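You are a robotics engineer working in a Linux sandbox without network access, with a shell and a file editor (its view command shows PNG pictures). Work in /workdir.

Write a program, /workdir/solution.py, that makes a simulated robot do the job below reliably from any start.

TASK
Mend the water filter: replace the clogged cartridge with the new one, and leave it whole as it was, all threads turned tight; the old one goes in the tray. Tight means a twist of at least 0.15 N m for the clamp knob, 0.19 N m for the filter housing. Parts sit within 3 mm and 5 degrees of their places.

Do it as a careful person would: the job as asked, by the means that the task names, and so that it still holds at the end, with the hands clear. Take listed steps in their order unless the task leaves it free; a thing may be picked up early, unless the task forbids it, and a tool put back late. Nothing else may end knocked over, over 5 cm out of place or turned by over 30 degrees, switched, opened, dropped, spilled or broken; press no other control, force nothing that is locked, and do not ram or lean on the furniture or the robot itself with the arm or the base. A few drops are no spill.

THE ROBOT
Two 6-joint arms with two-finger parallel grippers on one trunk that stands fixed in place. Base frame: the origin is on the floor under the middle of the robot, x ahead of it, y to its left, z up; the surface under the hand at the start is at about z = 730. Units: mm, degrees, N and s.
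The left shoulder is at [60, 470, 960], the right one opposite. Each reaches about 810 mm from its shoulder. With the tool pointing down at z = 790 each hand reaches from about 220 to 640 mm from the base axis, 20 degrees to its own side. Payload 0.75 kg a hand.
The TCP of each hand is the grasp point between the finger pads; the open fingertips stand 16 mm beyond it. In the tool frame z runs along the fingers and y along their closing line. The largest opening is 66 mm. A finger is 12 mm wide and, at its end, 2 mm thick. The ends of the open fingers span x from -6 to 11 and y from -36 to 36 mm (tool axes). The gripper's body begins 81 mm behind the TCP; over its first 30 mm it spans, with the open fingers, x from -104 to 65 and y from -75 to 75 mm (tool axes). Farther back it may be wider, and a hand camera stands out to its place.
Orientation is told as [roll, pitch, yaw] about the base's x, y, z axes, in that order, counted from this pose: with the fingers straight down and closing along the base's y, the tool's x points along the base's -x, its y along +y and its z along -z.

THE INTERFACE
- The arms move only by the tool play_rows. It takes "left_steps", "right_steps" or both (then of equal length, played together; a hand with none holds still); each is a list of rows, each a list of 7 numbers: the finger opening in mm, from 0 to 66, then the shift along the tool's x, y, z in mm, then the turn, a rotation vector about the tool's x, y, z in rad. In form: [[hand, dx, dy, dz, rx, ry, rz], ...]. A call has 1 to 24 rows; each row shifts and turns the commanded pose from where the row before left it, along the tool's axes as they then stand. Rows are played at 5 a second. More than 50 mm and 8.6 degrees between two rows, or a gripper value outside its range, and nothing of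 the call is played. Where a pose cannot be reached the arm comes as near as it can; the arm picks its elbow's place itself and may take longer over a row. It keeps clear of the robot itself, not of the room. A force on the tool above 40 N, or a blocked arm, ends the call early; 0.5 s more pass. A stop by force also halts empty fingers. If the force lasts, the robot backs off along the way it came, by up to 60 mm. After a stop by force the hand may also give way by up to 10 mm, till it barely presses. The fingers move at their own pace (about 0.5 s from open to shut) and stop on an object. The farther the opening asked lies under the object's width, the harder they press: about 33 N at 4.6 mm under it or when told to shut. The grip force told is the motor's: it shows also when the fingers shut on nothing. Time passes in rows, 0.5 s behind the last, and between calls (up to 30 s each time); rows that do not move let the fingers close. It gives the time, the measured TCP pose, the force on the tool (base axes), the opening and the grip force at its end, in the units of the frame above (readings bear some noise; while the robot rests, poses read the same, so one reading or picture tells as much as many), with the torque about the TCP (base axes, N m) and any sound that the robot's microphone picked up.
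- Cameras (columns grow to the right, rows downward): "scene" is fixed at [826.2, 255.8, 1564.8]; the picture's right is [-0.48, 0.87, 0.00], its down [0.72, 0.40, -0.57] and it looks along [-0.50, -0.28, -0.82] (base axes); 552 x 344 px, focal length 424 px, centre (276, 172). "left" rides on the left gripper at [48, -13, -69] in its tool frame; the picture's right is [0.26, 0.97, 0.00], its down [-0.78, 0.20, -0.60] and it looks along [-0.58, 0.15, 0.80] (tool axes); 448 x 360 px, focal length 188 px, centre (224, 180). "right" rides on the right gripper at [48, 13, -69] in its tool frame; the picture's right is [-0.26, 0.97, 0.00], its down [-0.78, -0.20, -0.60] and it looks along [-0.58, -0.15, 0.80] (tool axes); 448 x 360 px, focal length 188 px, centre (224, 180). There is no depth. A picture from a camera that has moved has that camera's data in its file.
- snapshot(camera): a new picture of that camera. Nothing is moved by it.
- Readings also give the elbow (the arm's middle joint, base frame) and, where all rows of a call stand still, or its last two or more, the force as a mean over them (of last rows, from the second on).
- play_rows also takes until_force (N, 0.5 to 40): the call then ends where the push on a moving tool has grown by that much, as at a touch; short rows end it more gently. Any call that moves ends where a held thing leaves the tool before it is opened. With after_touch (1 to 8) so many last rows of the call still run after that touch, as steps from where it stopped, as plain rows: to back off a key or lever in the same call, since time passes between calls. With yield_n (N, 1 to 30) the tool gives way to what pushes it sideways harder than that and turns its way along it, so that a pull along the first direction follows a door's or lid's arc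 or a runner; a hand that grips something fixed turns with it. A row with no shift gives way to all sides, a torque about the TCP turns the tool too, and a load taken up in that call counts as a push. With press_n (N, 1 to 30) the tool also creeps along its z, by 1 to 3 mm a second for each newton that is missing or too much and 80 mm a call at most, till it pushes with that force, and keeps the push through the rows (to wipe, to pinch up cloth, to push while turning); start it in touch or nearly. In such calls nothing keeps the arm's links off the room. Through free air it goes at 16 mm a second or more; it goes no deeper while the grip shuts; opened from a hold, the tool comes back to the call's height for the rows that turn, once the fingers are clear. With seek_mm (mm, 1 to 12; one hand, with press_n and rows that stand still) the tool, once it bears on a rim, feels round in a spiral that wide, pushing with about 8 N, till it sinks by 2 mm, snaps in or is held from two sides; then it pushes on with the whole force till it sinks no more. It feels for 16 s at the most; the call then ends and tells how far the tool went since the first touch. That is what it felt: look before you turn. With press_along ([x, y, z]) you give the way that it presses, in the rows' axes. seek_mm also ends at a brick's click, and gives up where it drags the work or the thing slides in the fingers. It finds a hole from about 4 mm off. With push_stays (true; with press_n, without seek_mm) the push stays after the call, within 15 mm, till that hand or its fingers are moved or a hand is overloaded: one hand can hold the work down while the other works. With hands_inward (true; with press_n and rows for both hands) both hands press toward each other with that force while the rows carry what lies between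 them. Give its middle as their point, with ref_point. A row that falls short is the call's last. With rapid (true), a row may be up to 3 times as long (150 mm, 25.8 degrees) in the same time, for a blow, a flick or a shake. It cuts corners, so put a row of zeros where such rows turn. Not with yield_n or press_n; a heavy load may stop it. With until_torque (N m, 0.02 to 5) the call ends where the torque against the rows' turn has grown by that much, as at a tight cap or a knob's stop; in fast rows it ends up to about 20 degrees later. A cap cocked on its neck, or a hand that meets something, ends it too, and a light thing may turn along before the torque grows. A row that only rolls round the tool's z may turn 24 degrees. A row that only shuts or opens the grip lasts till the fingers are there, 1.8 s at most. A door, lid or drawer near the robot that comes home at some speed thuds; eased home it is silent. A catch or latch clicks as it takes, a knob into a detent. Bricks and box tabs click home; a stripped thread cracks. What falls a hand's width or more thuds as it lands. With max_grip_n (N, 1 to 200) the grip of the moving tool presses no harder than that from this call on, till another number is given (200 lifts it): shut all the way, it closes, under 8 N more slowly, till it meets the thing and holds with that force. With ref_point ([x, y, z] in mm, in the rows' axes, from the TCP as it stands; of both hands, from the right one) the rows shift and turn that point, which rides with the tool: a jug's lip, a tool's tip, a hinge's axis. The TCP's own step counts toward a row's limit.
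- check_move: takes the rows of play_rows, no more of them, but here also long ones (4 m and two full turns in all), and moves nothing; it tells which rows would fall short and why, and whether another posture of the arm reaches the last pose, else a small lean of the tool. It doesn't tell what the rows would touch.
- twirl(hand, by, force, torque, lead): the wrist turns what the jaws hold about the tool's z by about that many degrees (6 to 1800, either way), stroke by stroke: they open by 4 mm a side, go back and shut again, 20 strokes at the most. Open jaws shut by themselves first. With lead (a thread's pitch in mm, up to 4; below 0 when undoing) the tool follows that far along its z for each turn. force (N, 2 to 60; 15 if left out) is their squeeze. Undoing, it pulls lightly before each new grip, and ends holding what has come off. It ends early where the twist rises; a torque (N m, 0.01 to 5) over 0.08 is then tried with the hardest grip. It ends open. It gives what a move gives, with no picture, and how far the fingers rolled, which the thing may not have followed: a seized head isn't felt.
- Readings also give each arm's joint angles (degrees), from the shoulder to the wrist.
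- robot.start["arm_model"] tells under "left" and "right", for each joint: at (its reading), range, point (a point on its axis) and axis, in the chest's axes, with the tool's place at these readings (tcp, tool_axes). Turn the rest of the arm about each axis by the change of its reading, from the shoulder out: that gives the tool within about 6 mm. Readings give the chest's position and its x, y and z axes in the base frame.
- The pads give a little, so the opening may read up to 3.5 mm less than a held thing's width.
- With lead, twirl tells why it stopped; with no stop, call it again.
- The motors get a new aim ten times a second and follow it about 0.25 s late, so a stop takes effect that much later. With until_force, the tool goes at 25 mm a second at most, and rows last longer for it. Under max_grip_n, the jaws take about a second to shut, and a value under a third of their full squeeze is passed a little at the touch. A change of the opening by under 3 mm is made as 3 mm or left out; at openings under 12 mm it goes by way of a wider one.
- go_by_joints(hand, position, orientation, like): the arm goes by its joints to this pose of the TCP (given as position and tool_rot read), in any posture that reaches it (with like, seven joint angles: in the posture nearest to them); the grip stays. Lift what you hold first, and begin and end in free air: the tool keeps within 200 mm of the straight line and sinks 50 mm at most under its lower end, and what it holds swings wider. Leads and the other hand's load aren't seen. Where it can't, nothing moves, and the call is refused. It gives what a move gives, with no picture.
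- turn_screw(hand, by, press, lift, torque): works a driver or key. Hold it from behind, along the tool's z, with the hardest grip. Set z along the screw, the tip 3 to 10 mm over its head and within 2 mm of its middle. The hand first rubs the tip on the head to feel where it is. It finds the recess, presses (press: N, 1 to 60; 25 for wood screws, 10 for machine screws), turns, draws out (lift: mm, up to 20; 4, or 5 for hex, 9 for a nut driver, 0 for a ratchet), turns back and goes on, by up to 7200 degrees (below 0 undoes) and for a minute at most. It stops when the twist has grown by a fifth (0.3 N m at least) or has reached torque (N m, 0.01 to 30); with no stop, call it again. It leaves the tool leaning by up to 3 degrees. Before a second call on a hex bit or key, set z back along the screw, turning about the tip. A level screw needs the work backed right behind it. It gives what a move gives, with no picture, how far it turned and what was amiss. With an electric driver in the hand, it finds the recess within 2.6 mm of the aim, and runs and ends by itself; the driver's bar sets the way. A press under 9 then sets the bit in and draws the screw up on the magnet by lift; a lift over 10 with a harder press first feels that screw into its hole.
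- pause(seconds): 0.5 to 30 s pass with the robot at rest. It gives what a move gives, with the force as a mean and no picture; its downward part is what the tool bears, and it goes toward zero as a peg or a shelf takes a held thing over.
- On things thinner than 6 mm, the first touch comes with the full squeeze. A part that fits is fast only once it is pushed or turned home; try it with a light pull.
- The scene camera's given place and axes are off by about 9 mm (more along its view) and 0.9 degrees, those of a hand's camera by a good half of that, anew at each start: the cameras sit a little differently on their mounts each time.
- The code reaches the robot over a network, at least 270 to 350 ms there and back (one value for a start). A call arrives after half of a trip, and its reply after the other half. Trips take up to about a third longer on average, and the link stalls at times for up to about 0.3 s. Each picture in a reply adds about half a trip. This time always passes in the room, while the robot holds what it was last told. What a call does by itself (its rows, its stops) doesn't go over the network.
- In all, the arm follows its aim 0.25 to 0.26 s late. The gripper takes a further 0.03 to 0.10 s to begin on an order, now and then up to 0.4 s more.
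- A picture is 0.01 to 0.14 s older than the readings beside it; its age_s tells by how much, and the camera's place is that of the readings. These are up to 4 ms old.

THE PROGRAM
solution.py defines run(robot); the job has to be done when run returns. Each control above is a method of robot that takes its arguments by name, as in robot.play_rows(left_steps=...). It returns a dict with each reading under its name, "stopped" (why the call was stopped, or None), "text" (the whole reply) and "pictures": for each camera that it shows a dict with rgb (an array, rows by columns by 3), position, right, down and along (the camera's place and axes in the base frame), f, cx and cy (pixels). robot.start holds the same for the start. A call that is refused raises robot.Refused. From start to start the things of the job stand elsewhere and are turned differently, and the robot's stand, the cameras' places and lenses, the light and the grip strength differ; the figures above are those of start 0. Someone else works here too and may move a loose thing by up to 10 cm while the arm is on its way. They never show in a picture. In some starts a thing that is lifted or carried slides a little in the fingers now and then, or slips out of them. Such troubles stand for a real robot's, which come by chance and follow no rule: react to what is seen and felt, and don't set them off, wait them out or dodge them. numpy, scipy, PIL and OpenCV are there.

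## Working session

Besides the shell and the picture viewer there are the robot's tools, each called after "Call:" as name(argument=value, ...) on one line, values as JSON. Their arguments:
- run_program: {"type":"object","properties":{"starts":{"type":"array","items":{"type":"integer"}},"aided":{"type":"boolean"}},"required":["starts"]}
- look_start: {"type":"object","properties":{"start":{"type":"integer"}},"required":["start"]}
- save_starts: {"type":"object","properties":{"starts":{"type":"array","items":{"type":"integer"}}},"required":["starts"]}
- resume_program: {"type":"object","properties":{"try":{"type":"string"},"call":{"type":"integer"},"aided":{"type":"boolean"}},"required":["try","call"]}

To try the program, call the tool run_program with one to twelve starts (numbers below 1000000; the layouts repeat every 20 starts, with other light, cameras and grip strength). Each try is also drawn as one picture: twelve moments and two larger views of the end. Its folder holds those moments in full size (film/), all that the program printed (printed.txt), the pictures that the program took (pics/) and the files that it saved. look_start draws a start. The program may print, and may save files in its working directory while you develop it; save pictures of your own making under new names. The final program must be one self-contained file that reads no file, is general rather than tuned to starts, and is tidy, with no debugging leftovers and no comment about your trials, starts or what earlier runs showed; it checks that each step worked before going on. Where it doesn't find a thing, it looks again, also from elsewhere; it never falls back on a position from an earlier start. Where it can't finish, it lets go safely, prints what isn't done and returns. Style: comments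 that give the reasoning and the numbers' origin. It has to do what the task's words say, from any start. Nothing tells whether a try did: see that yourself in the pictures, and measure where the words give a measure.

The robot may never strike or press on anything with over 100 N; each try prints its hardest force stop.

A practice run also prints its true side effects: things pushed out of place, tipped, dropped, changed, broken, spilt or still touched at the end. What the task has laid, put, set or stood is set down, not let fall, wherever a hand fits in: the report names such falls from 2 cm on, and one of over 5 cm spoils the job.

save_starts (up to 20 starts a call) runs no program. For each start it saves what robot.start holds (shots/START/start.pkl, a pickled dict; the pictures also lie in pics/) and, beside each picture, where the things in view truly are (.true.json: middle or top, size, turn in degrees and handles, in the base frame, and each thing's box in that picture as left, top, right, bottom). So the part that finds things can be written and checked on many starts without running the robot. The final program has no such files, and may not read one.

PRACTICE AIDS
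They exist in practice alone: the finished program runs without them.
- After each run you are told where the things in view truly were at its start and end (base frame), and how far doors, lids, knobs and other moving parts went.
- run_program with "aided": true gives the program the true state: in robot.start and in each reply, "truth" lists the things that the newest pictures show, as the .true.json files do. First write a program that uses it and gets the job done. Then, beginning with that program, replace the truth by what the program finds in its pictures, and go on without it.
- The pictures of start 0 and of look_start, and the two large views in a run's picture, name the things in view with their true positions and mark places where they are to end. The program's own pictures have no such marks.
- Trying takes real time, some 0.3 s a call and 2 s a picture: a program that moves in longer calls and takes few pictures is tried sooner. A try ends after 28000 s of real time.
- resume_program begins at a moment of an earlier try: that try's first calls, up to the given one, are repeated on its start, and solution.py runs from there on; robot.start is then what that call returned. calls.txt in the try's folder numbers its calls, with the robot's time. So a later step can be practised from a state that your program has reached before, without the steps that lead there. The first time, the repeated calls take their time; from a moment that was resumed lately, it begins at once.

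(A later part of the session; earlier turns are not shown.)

```bash
cd /workdir && cat core.py
```

```text
import cv2
import numpy as np
from scipy.optimize import least_squares
from scipy.spatial.transform import Rotation

UP = np.array([0.0, 0.0, 1.0])
TABLE = 730.0


class Unable(Exception):
    """A step could not be done."""


class Lost(Unable):
    """The part has left the jaws."""


# ---------------------------------------------------------------- geometry

def turn(vector):
    """Rotation matrix of a rotation vector (rad)."""
    return cv2.Rodrigues(np.asarray(vector, float))[0]


def rotvec(matrix):
    return Rotation.from_matrix(matrix).as_rotvec()


def about_z(degrees):
    return turn(UP * np.radians(degrees))


def tool_axes(rpy):
    """The tool's axes (columns) for a [roll, pitch, yaw] reading."""
    return Rotation.from_euler("xyz", rpy, degrees=True).as_matrix() @ np.diag([-1.0, 1.0, -1.0])


def leaning(yaw, lean):
    """Tool axes with a level closing line and the fingers leaning out toward `yaw`."""
    return tool_axes([0.0, -lean, yaw])


def heading(vector):
    return float(np.degrees(np.arctan2(vector[1], vector[0])))


def at_height(point, z):
    return np.array([point[0], point[1], z], float)


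def rings(profile, count=48):
    """Points on the rims (radius, height) of a body of revolution."""
    a = np.arange(count) * 2 * np.pi / count
    return np.vstack([np.c_[r * np.cos(a), r * np.sin(a), np.full(count, z)] for r, z in profile])


def slab(x0, x1, y0, y1, z0, z1, corner, bevel=0.0):
    """Points on a box with rounded corners and rounded top edges."""
    points = []
    middles = [(x1 - corner, y1 - corner), (x0 + corner, y1 - corner),
               (x0 + corner, y0 + corner), (x1 - corner, y0 + corner)]
    for k, (x, y) in enumerate(middles):
        for a in np.radians(90 * k + np.array([0, 30, 60, 90])):
            for z, inset in [(z0, 0), (z1 - bevel, 0), (z1 - 0.3 * bevel, 0.3 * bevel), (z1, bevel)]:
                points.append([x + (corner - inset) * np.cos(a), y + (corner - inset) * np.sin(a), z])
    return np.array(points)


# ---------------------------------------------------------------- colours
# Each camera is balanced so that the table has the colour below. Warmth and greenness are then about:
# table 0.47, 0; white and grey 0, 0; blue -0.9, 0; knob -0.3, 0.6; tray 1.2, -0.4; clogged top 0.7, 0.12.

TABLE_COLOUR = np.array([156.0, 123.0, 94.0])


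def tone(c):
    """Warmth (log red/blue), greenness and brightness: ratios, so that shade changes them little."""
    log = np.log(np.maximum(c, 0) + 8.0)
    return log[..., 0] - log[..., 2], log[..., 1] - (log[..., 0] + log[..., 2]) / 2, c.mean(-1)


def blue(c):
    warm, greenness, light = tone(c)
    return (warm < -0.45) & (greenness < 0.3) & (light > 25)


def white(c):
    warm, greenness, light = tone(c)
    return (abs(warm) < 0.25) & (abs(greenness) < 0.12) & (light > 85)


def green(c):
    return tone(c)[1] > 0.28


def red(c):
    warm, greenness, _ = tone(c)
    return (warm > 0.7) & (greenness < -0.2)


def amber(c):
    warm, greenness, light = tone(c)
    return (warm > 0.52) & ((greenness > 0.065) | (warm > 0.9)) & (greenness > -0.15) & (light > 60)


def wood(c):
    warm, _, light = tone(c)
    return (warm > 0.28) & (light > 45)


def finger(c):
    warm, greenness, light = tone(c)
    return (light < 70) & (warm > -0.45) & (warm < 0.5) & (greenness < 0.28)


def lit(c):
    return c.max(-1) > 85


def dim(c):
    return c.mean(-1) < 110


def other_than(colour):
    """Whatever may lie behind a thing of this colour. A finger in front of it gives no true edge."""
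    return lambda c: ~colour(c) & ~finger(c)


# ---------------------------------------------------------------- pictures

CELL = 2.0
CELLS = np.dstack(np.meshgrid(np.arange(210, 760, CELL), np.arange(-560, 560, CELL), indexing="ij"))


class View:
    """A picture and the pose (p, R) of the camera that took it."""

    def __init__(self, picture, balance=1.0):
        # All channels are cut off at the same level, so that an overexposed white stays white.
        self.rgb = (np.minimum((picture["rgb"] + 8.0) * balance, 263 * np.min(balance)) - 8).astype(np.float32)
        self.p = np.array(picture["position"], float)
        self.R = Rotation.from_matrix(np.array([picture[k] for k in ("right", "down", "along")]).T).as_matrix()
        self.f = picture["f"]
        self.centre = np.array([picture["cx"], picture["cy"]]) - 0.5    # pixel middles are whole numbers

    def project(self, points):
        local = (np.asarray(points, float) - self.p) @ self.R
        return self.centre + self.f * local[..., :2] / np.maximum(local[..., 2:], 5.0)

    def colours(self, pixels):
        """Colours at a 2-D array of pixel places, and which of them lie in the picture."""
        u, v = pixels[..., 0].astype(np.float32), pixels[..., 1].astype(np.float32)
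        rows, columns = self.rgb.shape[:2]
        inside = (u > 0) & (u < columns - 1) & (v > 0) & (v < rows - 1)
        return cv2.remap(self.rgb, u, v, cv2.INTER_LINEAR, borderMode=cv2.BORDER_REPLICATE), inside

    def level(self, z):
        """The picture laid onto the cells of the level plane at height z, and which cells are in it."""
        points = np.dstack([CELLS, np.full(CELLS.shape[:2], z)])
        c, inside = self.colours(self.project(points))
        return c, inside & ((points - self.p) @ self.R[:, 2] > 20)

    def edges(self, pixels, normals, reach, inner, outer):
        """Sub-pixel offsets along the normals to a step from the colour `inner` to `outer`."""
        t = np.arange(-reach - 3, reach + 3.01, 0.5)
        c, seen = self.colours(pixels[:, None] + t[None, :, None] * normals[:, None])
        t = t[5:-5]
        allowed = inner(c[:, :-10]) & outer(c[:, 10:]) & seen[:, :-10] & seen[:, 10:]
        step = np.linalg.norm(c[:, 7:-3] - c[:, 3:-7], axis=2) * allowed
        best = np.argmax(step * (1 - 0.5 * abs(t) / (reach + 1)), axis=1)
        row = np.arange(len(pixels))
        # The share of the outer colour, summed over 5 px, places the edge whatever the blur.
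        part = c[row[:, None], best[:, None] + np.arange(11)]
        low = part[:, :2].mean(1)
        rise = part[:, -2:].mean(1) - low
        share = ((part - low[:, None]) * rise[:, None]).sum(2) / np.maximum((rise * rise).sum(1), 1)[:, None]
        return t[best] + (5.5 - np.clip(share, 0, 1).sum(1)) / 2, step[row, best] > 8

    def outline(self, points, gap=2.5):
        """3-D samples on the silhouette of a convex body, `gap` px apart, and their outward normals."""
        uv = self.project(points)
        a = cv2.convexHull(uv.astype(np.float32), returnPoints=False)[:, 0]
        b = np.roll(a, -1)
        side = uv[b] - uv[a]
        length = np.maximum(np.linalg.norm(side, axis=1), 1e-9)
        run = np.r_[0, np.cumsum(length)]
        t = np.linspace(0, run[-1], int(np.clip(run[-1] / gap, 8, 600)), endpoint=False)
        k = np.clip(np.searchsorted(run, t, "right") - 1, 0, len(a) - 1)
        share = (t - run[k]) / length[k]
        depth = np.maximum((points - self.p) @ self.R[:, 2], 5.0)
        share = share * depth[a[k]] / (share * depth[a[k]] + (1 - share) * depth[b[k]])
        samples = points[a[k]] + share[:, None] * (points[b[k]] - points[a[k]])
        return samples, np.c_[side[k, 1], -side[k, 0]] / length[k, None]

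    def match(self, shapes, reach, p=np.zeros(3), R=np.eye(3)):
        """Silhouette samples of a thing at the pose (p, R), in its own frame, with their normals and edges."""
        found = []
        for points, inner, outer in shapes:
            samples, normals = self.outline(points @ R.T + p)
            pixels = self.project(samples)
            offset, ok = self.edges(pixels, normals, reach, inner, outer)
            found.append(np.c_[(samples - p) @ R, normals, pixels + offset[:, None] * normals][ok])
        return np.vstack(found)

    def misfit(self, matches, p=np.zeros(3), R=np.eye(3)):
        return ((self.project(matches[:, :3] @ R.T + p) - matches[:, 5:]) * matches[:, 3:5]).sum(1)


def robust_fit(match, misfit, start, root_info, reaches):
    """Fit parameters to picture edges, searching ever closer round the outline.

    match(x, reach) pairs the model with edges and misfit(x, matches) gives their distances in px.
    root_info weighs the departure from `start`. Returns the parameters, their information
    matrix and the last distances.
    """
    x = np.array(start, float)
    for reach in reaches:
        matches = match(x, reach)
        scale = max(0.5, reach / 4)
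        # Neighbouring samples share their errors, so each counts as if it were 1.5 px off.
        sigma = max(1.5, reach / 2)
        for _ in range(3):
            r = misfit(x, matches)
            weight = 1 / np.sqrt(1 + (r / scale) ** 2) / sigma
            jacobian = np.array([(misfit(x + d, matches) - r) / 0.01 for d in np.eye(len(x)) * 0.01]).T
            a = np.vstack([jacobian * weight[:, None], root_info])
            x = x - np.linalg.lstsq(a, np.r_[r * weight, root_info @ (x - start)], rcond=None)[0]
    return x, a.T @ a, misfit(x, matches)


# ---------------------------------------------------------------- the things
# All sizes are in mm and were measured from the hand cameras' pictures.

class Part:
    """A round part. Its origin is the point where it is gripped, `hold` above its foot.

    bodies: the rims (radius, height over the foot) of its convex pieces; the last rim is its top face's.
    bore: the radius of the hole in that face. seat: the height of its foot in the filter.
    width and squeeze: the jaws' opening (mm) and force (N) on it. gape: their opening round it.
    """

    def __init__(self, name, colour, bodies, bore, hold, seat, width, squeeze, gape, pitch=0.0, turns=0.0):
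        self.name, self.colour, self.bore, self.hold, self.seat = name, colour, bore, hold, seat
        self.width, self.squeeze, self.gape, self.pitch, self.turns = width, squeeze, gape, pitch, turns
        self.radius, self.height = bodies[-1][-1]
        self.extent = max(r for body in bodies for r, _ in body)
        self.shapes = [(rings(body) - UP * hold, colour, other_than(colour)) for body in bodies]
        if bore:
            self.shapes.append((rings([(bore, self.height)]) - UP * hold, dim, colour))

    def candidates(self, view, floor):
        """Where the part's top face may be if it stands at the height `floor`; the likeliest first."""
        c, inside = view.level(floor + self.height)
        span = np.arange(-21, 22) * CELL
        r = np.hypot(*np.meshgrid(span, span))
        coloured, seen = self.colour(c) & inside, inside & ~finger(c)

        def mean(mask, low, high):
            ring = ((r >= low) & (r < high)).astype(np.float32)
            return cv2.filter2D(mask.astype(np.float32), -1, ring / ring.sum())

        # The face counts as far as the fingers let it be seen, down to 60 % of it.
        face = self.bore + 1.5 if self.bore else 0, self.radius - 1
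        score = mean(coloured, *face) / np.maximum(mean(seen | coloured, *face), 0.6)
        score -= 0.6 * mean(coloured, self.extent + 3, self.extent + 10)
        if self.bore > 5:
            score -= 0.5 * mean(coloured, 0, self.bore - 3)
        found = []
        while len(found) < 4 and score.max() > 0.55:
            xy = CELLS[np.unravel_index(score.argmax(), score.shape)]
            found.append(at_height(xy, floor + self.hold))
            score[np.linalg.norm(CELLS - xy, axis=2) < 2 * self.extent] = 0
        return found

    def fit(self, view, p, R, slack, tilt, reaches):
        """The part's pose near (p, R), and the share of its outline that fits there.

        It may lie about `slack` mm and `tilt` degrees off.
        """
        def pose(x):
            return p + x[:3], R @ turn(np.radians([x[3], x[4], 0]))

        x, _, r = robust_fit(lambda x, reach: view.match(self.shapes, reach, *pose(x)),
                             lambda x, matches: view.misfit(matches, *pose(x)),
                             np.zeros(5), np.diag([1 / slack] * 3 + [1 / tilt] * 2), reaches)
        p, R = pose(x)
        whole = sum(len(view.outline(points @ R.T + p)[0]) for points, _, _ in self.shapes)
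        return p, R, (abs(r) < 0.9).sum() / whole


TUBE = [(19.6, 0), (20, 68), (20, 72)]
HOUSING = Part("housing", blue, [[(28.6, 0.4), (28.6, 12)], [(28.7, 100.6), (28.7, 120)]], bore=0,
               hold=111, seat=764, width=55.5, squeeze=30, gape=66, pitch=4, turns=2.5)
KNOB = Part("clamp knob", green, [[(13.2, 2), (13.2, 19)]], bore=0,
            hold=17, seat=852, width=25.3, squeeze=30, gape=42, pitch=1, turns=6)
PLATE = Part("seal plate", white, [[(19.5, 0), (19.5, 4)], [(12, 4), (12, 16)]], bore=3.7,
             hold=21, seat=836, width=23, squeeze=30, gape=35)
CLOGGED = Part("clogged cartridge", amber, [TUBE], bore=8, hold=62, seat=764, width=38.6, squeeze=16, gape=66)
FRESH = Part("new cartridge", white, [TUBE], bore=8, hold=62, seat=764, width=38.6, squeeze=16, gape=66)

# The filter's frame has its origin under the clogged cartridge; the carbon block stands at y = -100.
SPACING = 100.0
ROD_TOP = 867.0
CLEAR = 892.0                               # 8 mm over the housings' caps


def housing_at(y):
    return [(points + [0, y, HOUSING.seat + HOUSING.hold], inner, outer) for points, inner, outer in HOUSING.shapes]


OPEN_FILTER = [(slab(-60, 61.5, -187, 77, TABLE, 762, 4.8, 4.8), white, wood)] + housing_at(-SPACING)
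WHOLE_FILTER = OPEN_FILTER + housing_at(0)


def guess_filter(view, whole):
    """A rough x, y and yaw of the filter: of all ways to lay it round a blue cap, the one whose colours fit best."""
    probes = [(slab(-42, 42, -168, 58, 762, 762, 30), white), (slab(-85, 85, -212, 102, 745, 745, 60), wood)]
    if whole:
        probes += [(np.vstack([rings([(15, 884)], 8) - [0, y, 0] for y in (0, SPACING)]), blue),
                   (np.array([[0, 0, z] for z in range(785, 825, 5)]), amber)]
    best, most = None, 0.2 * len(probes)
    for cap in HOUSING.candidates(view, HOUSING.seat):
        for y in (SPACING, 0)[:1 + whole]:
            for yaw in range(-180, 180, 6):
                R = about_z(yaw)
                p = at_height(cap + R[:, 1] * y, 0)
                score = 0
                for points, colour in probes:
                    c, inside = view.colours(view.project(points @ R.T + p)[None])
                    score += np.mean(inside * np.where(colour(c), 1, np.where(finger(c), 0, -1)))
                if score > most:
                    best, most = np.r_[p[:2], yaw], score
    return best


# ---------------------------------------------------------------- the arms

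# The three straight silhouette edges of a fingertip, in tool axes with y counted from the inner face:
# outer side, tip, inner side. Measured from the hand cameras' pictures at several openings.
FINGER_EDGES = np.array([[[12.4, 13.0, -9.0], [7.7, 3.5, 13.5]],
                         [[5.3, 0.1, 16.0], [-1.0, 0.1, 16.0]],
                         [[-3.6, 0.4, 12.8], [-16.8, 4.0, -24.0]]])
< truncated lines 343-364 >
...lf.axes = axes / np.linalg.norm(axes, axis=1)[:, None]
        self.tcp0 = np.array(model["tcp"]) + chest
        self.axes0 = Rotation.from_matrix(np.array(model["tool_axes"]).T).as_matrix()
        self.shoulder = self.points[1]
        self.q = self.q0
        self.take(start)
        self.opening = 66.0
        self.command = self.forward(self.q)         # rows are relative, so the command has to be tracked
        self.sag = SAG                              # middle of each joint's friction band
        self.way = np.zeros(6)                      # which way each joint was last driven
        view = View(start["pictures"][name])
        c, inside = view.level(TABLE)
        warm, greenness, light = tone(c)
        table = inside & (warm > 0.2) & (warm < 0.9) & (abs(greenness) < 0.08) & (light > 60)
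        self.balance = (TABLE_COLOUR + 8) / (np.median(c[table], axis=0) + 8)
        p, R = self.command
        self.given_mount = R.T @ (view.p - p), R.T @ view.R
        self.mount = self.given_mount
        # A Kalman filter keeps the errors of the readings (five joint offsets in degrees, the height in mm)
        # and the filter's x, y and yaw. The waist's offset and a level shift of the arm need no place
        # in it: the arm finds everything with its own camera, so they cancel.
        self.state = np.zeros(9)
        self.doubt = np.diag([1.0, 1.0, 3.0, 3.0, 3.0, 10.0, 1.0, 1.0, 1.0]) ** 2
        self.seen_at = self.q
        self.part = self.held = None                # the part in the jaws, and its pose in the tool's frame

    def forward(self, q, with_jacobian=False):
        R, t, axes, points = np.eye(3), np.zeros(3), [], []
        for axis, point, angle in zip(self.axes, self.points, np.radians(q - self.q0)):
            axes.append(R @ axis)
            points.append(R @ point + t)
            step = turn(axis * angle)
            t = t + R @ (point - step @ point)
            R = R @ step
        p = R @ self.tcp0 + t
        if with_jacobian:
            return p, R @ self.axes0, np.vstack([np.cross(axes, p - np.array(points)).T, np.transpose(axes)])
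        return p, R @ self.axes0

    def inverse(self, p, R, q):
        q = np.array(q, float)
        for _ in range(40):
            here, axes, jacobian = self.forward(q, True)
            step = np.degrees(np.linalg.solve(jacobian, np.r_[p - here, rotvec(R @ axes.T)]))
            q += step * min(1.0, 12 / max(abs(step).max(), 1e-9))
            if abs(step).max() < 1e-3:
                return q
        raise Unable("the %s arm cannot reach %s" % (self.name, np.round(p)))

    def take(self, reply):
        """Keep a reply's readings. The pose is told more finely than the joints, so they come from it."""
        self.reply = reply
        self.width = reply[self.name + "_gripper_width"]
        self.force = reply[self.name + "_contact_force"]
        self.twist = reply[self.name + "_wrist_torque"][2]
        self.q = self.inverse(np.array(reply[self.name + "_position"]), tool_axes(reply[self.name + "_tool_rot"]),
                              np.array(reply[self.name + "_joint angles"])[REAL_JOINTS])

    def pose(self, state=None):
        """The true pose of the tool."""
        state = self.state if state is None else state
        p, R = self.forward(self.q + np.r_[0, state[:5]])
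        return p + UP * state[5], R

    def joints_for(self, p, R, near):
        offsets = np.r_[0, self.state[:5]]
        return self.inverse(p - UP * self.state[5], R, near + offsets) - offsets

    def axis(self, z=0.0):
        """The point at height z on the axis of the filter's rod."""
        return at_height(self.state[6:8], z)

    def bearing(self, point):
        return heading(point - self.shoulder)

    def facing(self, point, lean=0.0, swing=0.0):
        """Tool axes at `point` with the wrist rolled by `swing` from the middle of its range."""
        return leaning(self.bearing(point) + swing, lean)

    def swing(self):
        return -self.q[5]

    def span(self, z, lean=0.0):
        """How far from the shoulder, seen from above, the TCP gets at this height."""
        lean = np.radians(lean)
        return np.sqrt(STRETCH ** 2 - (z + HAND * np.cos(lean) - self.shoulder[2]) ** 2) + HAND * np.sin(lean)

    def distance(self, point):
        return np.linalg.norm((point - self.shoulder)[:2])

    def lean_for(self, point, least=0):
        """The least lean with which the hand reaches this point."""
        for lean in range(least, 61, 5):
            if self.distance(point) < self.span(point[2], lean):
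                return lean
        raise Unable("the %s arm cannot reach %s" % (self.name, np.round(point)))

    def place(self):
        """Where the held part's origin is, or else the TCP."""
        p, R = self.pose()
        return p + R @ self.held[0] if self.part else p

    def pose_for(self, point, axes):
        """The tool's pose, near these axes, that has the held part upright at `point`."""
        if not self.part:
            return point, axes
        axes = turn(np.cross(axes @ self.held[1][:, 2], UP)) @ axes
        return point - axes @ self.held[0], axes

    # ---- seeing

    def picture(self):
        """A picture of the hand's camera, placed where the camera is believed to be."""
        view = View(self.robot.snapshot(camera=self.name)["pictures"][self.name], self.balance)
        R = view.R @ self.given_mount[1].T
        self.q = self.inverse(view.p - R @ self.given_mount[0], R, self.q)
        self.place_camera(view)
        return view

    def place_camera(self, view, state=None):
        p, R = self.pose(state)
        view.p, view.R = p + R @ self.mount[0], R @ self.mount[1]

    def find_mount(self, views):
        """Find how the camera really sits on the hand, from the open fingers in its pictures."""
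        share = np.linspace(0, 1, 14)[:, None]
        half = np.vstack([a + share * (b - a) for a, b in FINGER_EDGES]) + [0, self.width / 2, 0]
        along = np.repeat(FINGER_EDGES[:, 1] - FINGER_EDGES[:, 0], len(share), axis=0) / 50
        samples = np.vstack([half, half * [1, -1, 1]])
        along = np.vstack([along, along * [-1, 1, -1]])

        def mount(x):
            return self.given_mount[0] + x[:3], turn(np.radians(x[3:])) @ self.given_mount[1]

        def match(x, reach):
            found = []
            for view in views:
                view.p, view.R = mount(x)
                pixels = view.project(samples)
                side = view.project(samples + along) - pixels
                normals = np.c_[-side[:, 1], side[:, 0]] / np.linalg.norm(side, axis=1)[:, None]
                offset, ok = view.edges(pixels, normals, reach, finger, lit)
                found.append(np.c_[samples, normals, pixels + offset[:, None] * normals][ok])
            return np.vstack(found)

        def misfit(x, matches):
            views[0].p, views[0].R = mount(x)
            return views[0].misfit(matches)

        # The mount is told to be off by some 5 mm and half a degree.
        x, _, r = robust_fit(match, misfit, np.zeros(6), np.diag([1 / 15] * 3 + [1.0] * 3), (30, 20, 10, 5, 3, 2))
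        self.mount = mount(x)
        return (abs(r) < 0.7).sum() / len(samples) / len(views)

    def sight(self, view, shapes, guess=None):
        """Fit the state to a picture of the filter, from where it was or from a fresh guess (x, y, yaw).

        Tells whether enough of its edges fit; if not, the state stays as it was.
        """
        # The errors change with the posture: by about 1 mm and 0.15 degrees over a move of 20 degrees.
        moved = min(1.5, 0.4 + abs(self.q - self.seen_at)[:5].max() / 20)
        doubt = self.doubt + np.diag(np.array([0.05, 0.05, 0.15, 0.15, 0.15, 1.0, 1.5, 1.5, 0.7]) * moved) ** 2
        start, reaches = self.state, (7, 4, 2, 2)
        if guess is not None:
            start, reaches = np.r_[self.state[:6], guess], (12, 12, 7, 4, 2, 2)
            doubt = doubt + np.diag([0] * 6 + [20, 20, 6]) ** 2

        def match(x, reach):
            self.place_camera(view, x)
            return view.match(shapes, reach, at_height(x[6:8], 0), about_z(x[8]))

        def misfit(x, matches):
            self.place_camera(view, x)
            return view.misfit(matches, at_height(x[6:8], 0), about_z(x[8]))

        x, info, r = robust_fit(match, misfit, start, np.linalg.cholesky(np.linalg.inv(doubt)).T, reaches)
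        self.fitting = (abs(r) < 0.8).sum()
        found = self.fitting >= max(70, 0.65 * len(r))
        if found:
            self.state, self.doubt, self.seen_at = x, np.linalg.inv(info), self.q
        self.place_camera(view)
        return found

    def check_hold(self, view):
        """See how the part sits in the jaws now: it may have slid."""
        p, R = self.pose()
        place, axes, share = self.part.fit(view, p + R @ self.held[0], R @ self.held[1], 2.0, 1.0, (12, 6, 3, 2))
        say('   hold', self.part.name, 'share %.2f' % share, np.round(R.T @ (place - p), 2).tolist(), 'tilt', np.degrees(np.cross(axes[:, 2], UP) @ R))  #dbg
        if share > 0.25:
            self.held = R.T @ (place - p), R.T @ axes

    # ---- moving

    def send(self, rows, **options):
        """Play rows and keep the command's track. Gives why the call stopped early, if it did."""
        for first in range(0, len(rows), 24):
            batch = [[self.opening] + [float(v) for v in row] for row in rows[first:first + 24]]
            self.take(self.robot.play_rows(**{self.name + "_steps": batch}, **options))
            for row in batch:
                p, R = self.command
                self.command = p + R @ row[1:4], R @ turn(row[4:])
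            if self.reply["stopped"]:
                self.command = self.forward(self.q)
            if self.part and self.width < self.part.width - 8:
                name, self.part = self.part.name, None
                raise Lost("the %s slipped out of the %s hand" % (name, self.name))
            if self.reply["stopped"]:
                return self.reply["stopped"]

    def play(self, commands, **options):
        """Play joint commands, a row each, or several where one would pass a row's limits."""
        rows = []
        p, R = self.command
        for q in commands:
            p2, R2 = self.forward(q)
            swing = rotvec(R.T @ R2)
            count = int(max(np.linalg.norm(p2 - p) / 48, np.degrees(np.linalg.norm(swing)) / 8.4)) + 1
            rows += [np.r_[(R @ turn(swing * k / count)).T @ (p2 - p), swing] / count for k in range(count)]
            p, R = p2, R2
        return self.send(rows, **options)

    def follow(self, poses, rest=1):
        """Go through true poses, a row each. Each joint is led by its friction band so that it keeps up."""
        q, commands = self.q, []
        for p, R in poses:
            following = self.joints_for(p, R, q)
            change = following - q
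            self.way = np.where(abs(change) > 0.02, np.sign(change), self.way)
            q = following
            commands.append(q + self.sag + STICK * self.way)
        stopped = self.play(commands + commands[-1:] * rest)
        if stopped:
            raise Unable("the %s arm was %s" % (self.name, stopped))
        return q

    def move(self, p, R=None, step=20.0):
        """Go straight to a true pose through free air, easing in and out, at `step` mm a row at most."""
        here, axes = self.pose()
        p, swing = np.asarray(p, float), np.zeros(3) if R is None else rotvec(R @ axes.T)
        count = int(1.5 * max(np.linalg.norm(p - here) / step, np.degrees(np.linalg.norm(swing)) / 7)) + 2
        t = np.arange(1, count + 1) / count
        before = self.q
        aim = self.follow([(here + (p - here) * s, turn(swing * s) @ axes) for s in t * t * (3 - 2 * t)])
        # A joint that has come a good way sits at the edge of its band, which shows where the band lies.
        came = ((self.q - before) * self.way > 1.0) & (abs(aim - self.q) < 1.5)
        self.sag = self.sag + 0.4 * came * (aim - self.q)

    def travel(self, p, R):
        """Go to a pose by way of a height at which the hand and what it holds clear the things."""
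        here, axes = self.pose()
        safe = self.clearance + (self.part.hold if self.part else TIPS)
        if np.linalg.norm((p - here)[:2]) > 20 or np.linalg.norm(rotvec(R @ axes.T)) > 0.3:
            if here[2] < safe - 4:
                self.move(at_height(here, safe), step=12)
            if p[2] < safe - 4:
                self.move(at_height(p, safe), R)
        self.move(p, R, step=15)

    def creep(self, point, axes, limit=TOUCH):
        """Take the held part, or else the TCP, straight up or down to `point`, 3 mm a call.

        What the joints lack after one step is made up in the next, which keeps the hand within about
        0.5 mm of its line. Tells whether it got there without a push or pull of `limit`.
        """
        height = self.place()[2]
        count = int(np.ceil(max(abs(point[2] - height) / 3, 1)))
        way = np.sign(point[2] - height)
        trace = []  #dbg
        for z in np.linspace(height, point[2], count + 1)[1:]:
            aim = self.follow([self.pose_for(at_height(point, z), axes)], rest=0)
            trace.append(np.round(np.r_[about_z(self.bearing(point)).T @ (self.place() - at_height(point, z)), self.force[2]], 1).tolist())  #dbg
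            if -way * self.force[2] > limit:
                say('   creep blocked at %.1f' % self.place()[2], trace[-4:], np.round(self.sag, 2).tolist())  #dbg
                return False
            self.sag = self.sag + 0.4 * np.clip(aim - self.q, -0.5, 0.5)
        say('   creep to %.1f' % self.place()[2], 'worst', abs(np.array(trace)).max(0), trace[-3:], np.round(self.sag, 2).tolist())  #dbg
        return True

    def relax(self):
        """Put the command in the middle of the friction bands, where the arm neither pushes nor drifts."""
        self.way = np.zeros(6)
        self.play([self.q + self.sag])

    def roll(self, degrees, rise=0.0, pace=20.0, **options):
        """Turn the wrist, counter-clockwise as seen from above, `pace` degrees a row at most."""
        count = int(np.ceil(abs(degrees) / pace))
        row = np.array([0, 0, -rise, 0, 0, -np.radians(degrees)]) / count
        return self.send([row] * count + [np.zeros(6)], **options)

    def grip(self, opening, **options):
        self.opening = float(opening)
        self.send([np.zeros(6)], **options)

    def grasp(self, part, place, squeeze=None):
        """Shut the jaws on a part that stands upright at `place`. Tells whether they hold it."""
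        self.grip(0, max_grip_n=squeeze or part.squeeze)
        if abs(self.width - part.width) > 2.5:
            return False
        p, R = self.pose()
        # The jaws centre the part along their closing line.
        self.part, self.held = part, (R.T @ (place - p) * [1, 0, 1], R.T)
        return True

    def release(self, gape):
        self.part = None
        self.grip(gape, max_grip_n=200)
```

```bash
cd /workdir && cat job.py && cat dev.py && cat x.py && cat mk.sh
```

```text
# ---------------------------------------------------------------- the job

WORK_DISTANCE = 530.0       # from the right shoulder: up to here the upright hand can lift the housing clear
SWING = 145.0               # half a stroke; the wrist rolls 170 degrees either way
# Free table between the robot and the filter, far enough apart for the gripper's body.
PARKING = {HOUSING: (330, -330), KNOB: (325, -175), PLATE: (320, -90), CLOGGED: (320, 10), FRESH: (320, 10)}
REST = {"left": np.array([330.0, 330.0, 1000.0]), "right": np.array([330.0, -300.0, 1000.0])}
# Where to look from, relative to where a thing is expected: first at that place, then round it.
AROUND = [(0, 0), (-90, 0), (0, 110), (0, -110), (90, 0), (-90, 110), (-90, -110), (0, 220), (0, -220)]


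class Job:
    def __init__(self, robot):
        self.left, self.right = Arm(robot, "left"), Arm(robot, "right")
        self.shapes = WHOLE_FILTER
        self.places = {}            # where each loose part was last seen
        self.home = None            # where the filter stood, if it had to be drawn nearer

    # ---- finding things

    def rest(self, arm):
        arm.travel(REST[arm.name], arm.facing(REST[arm.name]))

    def views(self, arm, target, height, back=0.0):
        """Pictures of the table round `target`, each from another place."""
        for offset in AROUND:
            point = at_height(target, height) + [*offset, 0]
            axes = arm.facing(point)
            out = -axes[:, 0]
            point = point - out * max(back, arm.distance(point) - arm.span(height) + 5)
            if point[0] > 200:
                arm.travel(point, axes)
                yield arm.picture()

    def survey(self, arm):
        """Find the filter, and learn the arm's errors from three views of it."""
        target = np.array([500.0, -80.0, 0.0])
        pictures = [View(arm.robot.start["pictures"][arm.name], arm.balance)]
        for view in self.views(arm, target, 1020, back=110):
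            pictures.append(view)
            share = arm.find_mount(pictures[-2:])
            arm.place_camera(view)
            guess = guess_filter(view, True)
            say(arm.robot.n, 'survey', arm.name, 'mount %.2f' % share, guess)  #dbg
            if share > 0.5 and guess is not None and arm.sight(view, self.shapes, guess) and self.confirm(arm):
                return
        raise Unable("the %s hand's camera does not find the filter" % arm.name)

    def confirm(self, arm):
        """Look at the filter from both sides and from nearer by, and see that the clogged end is where it should be."""
        clogged = []
        for back, height, swing in ((90, 980, 35), (90, 980, -35), (50, 945, 0)):
            point = arm.axis(height)
            point = point + arm.facing(point)[:, 0] * max(back, arm.distance(point) - arm.span(height) + 5)
            arm.travel(point, arm.facing(point, swing=swing))
            view = arm.picture()
            ok = arm.sight(view, self.shapes)
            say(arm.robot.n, 'confirm', ok, arm.fitting, np.round(arm.state, 2).tolist())  #dbg
            if ok:
                c, inside = view.colours(view.project([arm.axis(z) for z in range(780, 825, 5)])[None])
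                clogged.append(np.mean(amber(c) & inside))
        say('   clogged', clogged)  #dbg
        return len(clogged) >= 2 and max(clogged) > 0.4

    def look(self):
        """A picture of the filter from where the right hand is; it brings the rod's place up to date."""
        arm = self.right
        view = arm.picture()
        found = arm.sight(view, self.shapes) or arm.sight(view, self.shapes, arm.state[6:])
        say(arm.robot.n, 'look', found, arm.fitting, np.round(arm.state, 2).tolist())  #dbg
        if arm.part:
            arm.check_hold(view)
        return found

    def hover(self, z, axes):
        """Bring the held part, or the empty hand, over the rod; follow the filter if it has been moved."""
        arm = self.right
        for _ in range(4):
            arm.travel(*arm.pose_for(arm.axis(z), axes))
            if not self.look():
                self.find_filter()
            elif np.linalg.norm((arm.place() - arm.axis())[:2]) < 5:
                return
        raise Unable("the hand does not get over the filter")

    def find_filter(self):
        arm = self.right
        for view in self.views(arm, arm.axis(), 1020, back=90):
            guess = guess_filter(view, self.shapes is WHOLE_FILTER)
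            if guess is not None and arm.sight(view, self.shapes, guess):
                return
        raise Unable("the filter is not to be seen")

    def locate(self, view, part, near, floor):
        """The origin of the part, if it stands upright in this picture; the one nearest to `near`."""
        for guess in sorted(part.candidates(view, floor), key=lambda p: np.linalg.norm(p - near)):
            place, _, share = part.fit(view, guess, np.eye(3), 6.0, 0.5, (8, 5, 3, 2))
            say('   locate', part.name, guess, place, 'share %.2f' % share)  #dbg
            if share > 0.45 and abs(place[2] - guess[2]) < 18:
                return place
        return None

    def find(self, arm, part):
        near = self.places[part]
        for view in self.views(arm, near, TABLE + part.height + 170, back=40):
            place = self.locate(view, part, near, TABLE + 3)
            if place is not None:
                self.places[part] = place
                return place
        raise Unable("the %s is not to be seen" % part.name)

    # ---- taking up and setting down

    def pick(self, arm, part, least_lean=0):
        """Take a part that stands on the table. It is looked at till the last, as it may be moved."""
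        for _ in range(5):
            place = self.find(arm, part)
            lean = arm.lean_for(at_height(place, arm.clearance + part.hold), least_lean)
            axes = arm.facing(place, lean)
            arm.release(part.gape)
            over = part.height - part.hold + TIPS
            for gap in (35, 12):
                arm.travel(place + UP * (over + gap), axes)
                seen = self.locate(arm.picture(), part, place, place[2] - part.hold)
                if seen is None or np.linalg.norm((seen - place)[:2]) > 25:
                    break
                place = self.places[part] = seen
            else:
                arm.creep(place, axes)
                arm.relax()
                if arm.place()[2] < place[2] + 6 and arm.grasp(part, place):
                    arm.check_hold(arm.picture())
                    arm.creep(arm.place() + UP * 9, axes, limit=15)
                    return lean
                arm.release(part.gape)
                arm.move(arm.place() + UP * (over + 15), step=8)
        raise Unable("the %s could not be gripped" % part.name)

    def lower_onto(self, arm, spot, floor, lean=0):
        """Lower the held part till it stands. Tells whether that was at the height expected."""
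        place = at_height(spot, floor + arm.part.hold)
        axes = arm.facing(place, lean)
        arm.travel(*arm.pose_for(place + UP * 35, axes))
        arm.check_hold(arm.picture())
        arm.move(*arm.pose_for(place + UP * 15, axes), step=8)
        touched = not arm.creep(place - UP * 18, axes)
        arm.relax()
        return touched and arm.place()[2] < place[2] + 10

    def let_go(self, arm):
        part = arm.part
        self.places[part] = arm.place()
        arm.release(part.gape)
        arm.move(arm.place() + UP * (part.height - part.hold + TIPS + 15), step=8)

    def park(self, arm, lean=0):
        """Stand the held part on the table."""
        part = arm.part
        if not self.lower_onto(arm, PARKING[part], TABLE, lean):
            raise Unable("the %s found no room on the table" % part.name)
        self.let_go(arm)

    # ---- work on the filter

    def straddle(self, part, rise=0.0, swing=0.0):
        """Bring the open jaws round a part in the filter that sits `rise` over its seat."""
        arm = self.right
        arm.release(part.gape)
        axes = arm.facing(arm.axis(), swing=swing)
        self.hover(max(part.seat + rise + part.height, ROD_TOP - 10) + TIPS + 12, axes)
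        arm.creep(arm.axis(part.seat + rise + part.hold), axes)
        arm.relax()

    def seize(self, part, rise=0.0, squeeze=None):
        if not self.right.grasp(part, self.right.axis(part.seat + rise + part.hold), squeeze):
            raise Unable("the jaws missed the %s" % part.name)

    def regrip(self, part, rise, swing, squeeze=None):
        """Let go, roll back to `swing` and take hold again, after a hop if the hand has drifted."""
        arm = self.right
        arm.release(part.gape)
        arm.roll(swing - arm.swing())
        self.look()
        point, axes = arm.axis(part.seat + rise + part.hold), arm.facing(arm.axis(), swing=swing)
        off = arm.place() - point
        say('   off', off)  #dbg
        if np.linalg.norm(off[:2]) > 1.8 or abs(off[2]) > 3:
            arm.move(point + UP * 12, axes, step=8)
            arm.creep(point, axes)
            arm.relax()
        self.seize(part, rise, squeeze)

    def draw_off(self, part):
        """Lift the held part off the rod. Tells whether it was free to come."""
        arm = self.right
        axes = arm.pose()[1]
        start = arm.place()
        if not arm.creep(start + UP * 12, axes, limit=11):
            arm.relax()
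            return False
        # Slowly for as long as the part is still round what it came from.
        arm.creep(arm.axis(max(KNOB.seat + KNOB.height * (part is HOUSING), ROD_TOP) + part.hold + 3), axes, limit=20)
        return True

    def unscrew(self, part):
        arm = self.right
        per_stroke = part.pitch * 2 * SWING / 360
        travel = part.pitch * part.turns
        self.straddle(part, swing=-SWING)
        self.seize(part)
        self.shapes = OPEN_FILTER
        for stroke in range(1, int(travel / per_stroke) + 6):
            arm.roll(2 * SWING, rise=per_stroke)
            show(arm, 'undo %d' % stroke)  #dbg
            # The jaws lose a little of each stroke, so the first try comes a third of a turn late.
            if stroke * per_stroke > travel + part.pitch / 3 and self.draw_off(part):
                return
            self.regrip(part, min(travel, stroke * per_stroke), -SWING)
        raise Unable("the %s does not come off" % part.name)

    def take_out(self, part):
        if part.pitch:
            self.unscrew(part)
        else:
            self.straddle(part)
            self.seize(part)
            if not self.draw_off(part):
                raise Unable("the %s is stuck" % part.name)
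        self.park(self.right)

    def slide_filter(self, target):
        """Slide the whole filter by its housing, till its rod stands at `target`."""
        arm = self.right
        part = HOUSING
        z = part.seat + part.hold
        lean = max(arm.lean_for(at_height(p, z + 50)) for p in (arm.axis(), target))
        axes = arm.facing((arm.axis() + target) / 2, lean)
        arm.release(part.gape)
        self.hover(z + 45, axes)
        arm.creep(arm.axis(z), axes)
        arm.relax()
        self.seize(part)
        start, way = arm.place(), at_height(target - arm.axis(), 0)
        count = int(np.ceil(np.linalg.norm(way) / 30))
        for k in range(1, count + 1):
            steps = np.linspace(k - 1, k, 9)[1:] / count
            arm.follow([(start + way * s, axes) for s in steps], rest=0)
            show(arm, 'slide')  #dbg
        arm.relax()
        arm.state[6:8] += (arm.place() - start)[:2]
        arm.release(part.gape)
        arm.move(arm.place() + UP * 45, step=8)
        if not self.look():
            self.find_filter()

    def draw_near(self):
        arm = self.right
        if arm.distance(arm.axis()) < WORK_DISTANCE + 8:
            return
        # Along its length only: a pull across it would twist the housing and tip the base.
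        along = about_z(arm.state[8])[:, 1]
        ahead = arm.axis() - np.arange(-200, 200)[:, None] * along
        self.home = arm.axis()
        target = min(ahead, key=lambda p: max(arm.distance(p), WORK_DISTANCE) + 0.01 * np.linalg.norm(p - self.home))
        self.slide_filter(target)

    def begin(self):
        self.rest(self.right)
        self.survey(self.left)
        self.rest(self.left)
        self.survey(self.right)

# ======== dev only
import pickle, os, sys, time, traceback
np.set_printoptions(precision=1, suppress=True, linewidth=200)
def say(*a): print(*a,file=open('out.txt','a'))
class Log:
    def __init__(s,robot,n=0):
        s.r=robot; s.start=robot.start; s.Refused=robot.Refused; s.n=n; s.log=[]; s.last=robot.start; s.arms={}
        pickle.dump(robot.start,open('start.pkl','wb'))
    def __getattr__(s,name):
        if name.startswith('__'): raise AttributeError(name)
        def call(**k):
            o=getattr(s.r,name)(**k); s.n+=1
            if name=='snapshot':
                o2=dict(o); o2['last']={a:b for a,b in s.last.items() if a!='pictures'}
                a=s.arms.get(k['camera'])
                if a: o2['arm']={x:y for x,y in a.__dict__.items() if x not in('robot','reply','part')}; o2['part']=a and a.part and a.part.name
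                pickle.dump(o2,open(f"s_{s.n:03d}_{k['camera']}.pkl",'wb')); print(s.n,'snap',k['camera'],file=open('calls.log','a'))
            elif 'clock' in o:
                s.last=o; h=k.get('hand') or ('left' if 'left_steps' in k else 'right')
                ex={a:b for a,b in o.items() if a not in s.start and a!='truth' and 'elbow' not in a and 'allow' not in a and 'mean' not in a}
                print(f"{s.n} {name[:5]} {h[0]} t={o['clock']:.0f} p={o[h+'_position']} r={o[h+'_tool_rot']} F={o[h+'_contact_force']} T={o[h+'_wrist_torque']} w={o[h+'_gripper_width']} g={o[h+'_gripper_force']} {o['stopped'] or ''} {ex or ''}".replace(', ',','),file=open('calls.log','a'))
                pickle.dump((s.n,name,k,{a:b for a,b in o.items() if a!='pictures'}),open('log.pkl','ab'))
            return o
        return call
def _names(): return {k:v for k,v in globals().items() if isinstance(v,Part) or k in('OPEN_FILTER','WHOLE_FILTER')}
def save_job(log,job,name):
    names={id(v):k for k,v in _names().items()}; names[id(log)]='log'
    class P(pickle.Pickler):
        def persistent_id(s,o): return names.get(id(o))
    P(open(f'state_{name}.pkl','wb')).dump((log.n,{k:(v.__dict__ if isinstance(v,Arm) else v) for k,v in job.__dict__.items()})); say('STATE',name,'call',log.n,'t',log.last['clock'])
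def load_job(robot,path):
    log=Log(robot); names=_names(); names['log']=log
    class U(pickle.Unpickler):
        def persistent_load(s,k): return names[k]
    log.n,d=U(open(path,'rb')).load(); job=Job.__new__(Job)
    for k,v in d.items():
        if k in('left','right'): a=Arm.__new__(Arm); a.__dict__.update(v); v=a
        setattr(job,k,v)
    return log,job
def stages(robot,todo,resume=None):
    if resume: log,job=load_job(robot,'/workdir/runs/'+resume)
    else: log=Log(robot); job=Job(log)
    log.arms=dict(left=job.left,right=job.right); env=dict(globals(),job=job,log=log,r=job.right,l=job.left)
    for name,code in todo:
        say('=====',name,code[:60])
        try: exec(code,env)
        except Exception: say(traceback.format_exc()); print(traceback.format_exc()[-300:]); break
        save_job(log,job,name)
def tr(log,*names,cam='right'):
    o=log.snapshot(camera=cam)
    for t in o.get('truth',[]):
        if t['name'] in names: say('   TRUE',t['name'],t['centre'],t['yaw'],t['tilt'])
def truth(o,name,near=None):
    ts=[x for x in o['truth'] if x['name']==name]
    if near is not None: ts.sort(key=lambda x:np.linalg.norm(np.array(x['centre'][:2])-near[:2]))
    return ts[0] if ts else None
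def show(a,tag=''):
    p,R=a.pose(); o=a.reply; h=a.name; e=Rotation.from_matrix(R@np.diag([-1.,1,-1])).as_euler('xyz',degrees=True)
    say(a.robot.n,tag,h[0],'p',p,'r',e,'F',np.array(o[h+'_contact_force']),'T',o[h+'_wrist_torque'],'w',a.width,'g',o[h+'_gripper_force'],o['stopped'] or '',[l for l in o['text'].split('\n') if not l.startswith(('left','right','chest','clock'))] or '')
def run(robot):
    stages(robot,[('a','job.begin()'),('b','job.draw_near(); tr(log,"filter housing")'),('c','job.take_out(HOUSING)'),('d','job.take_out(KNOB)'),('e','job.take_out(PLATE)'),('f','job.take_out(CLOGGED)')])
#!/bin/sh
cat core.py job.py dev.py "$@" > solution.py && python3 -m py_compile solution.py
```

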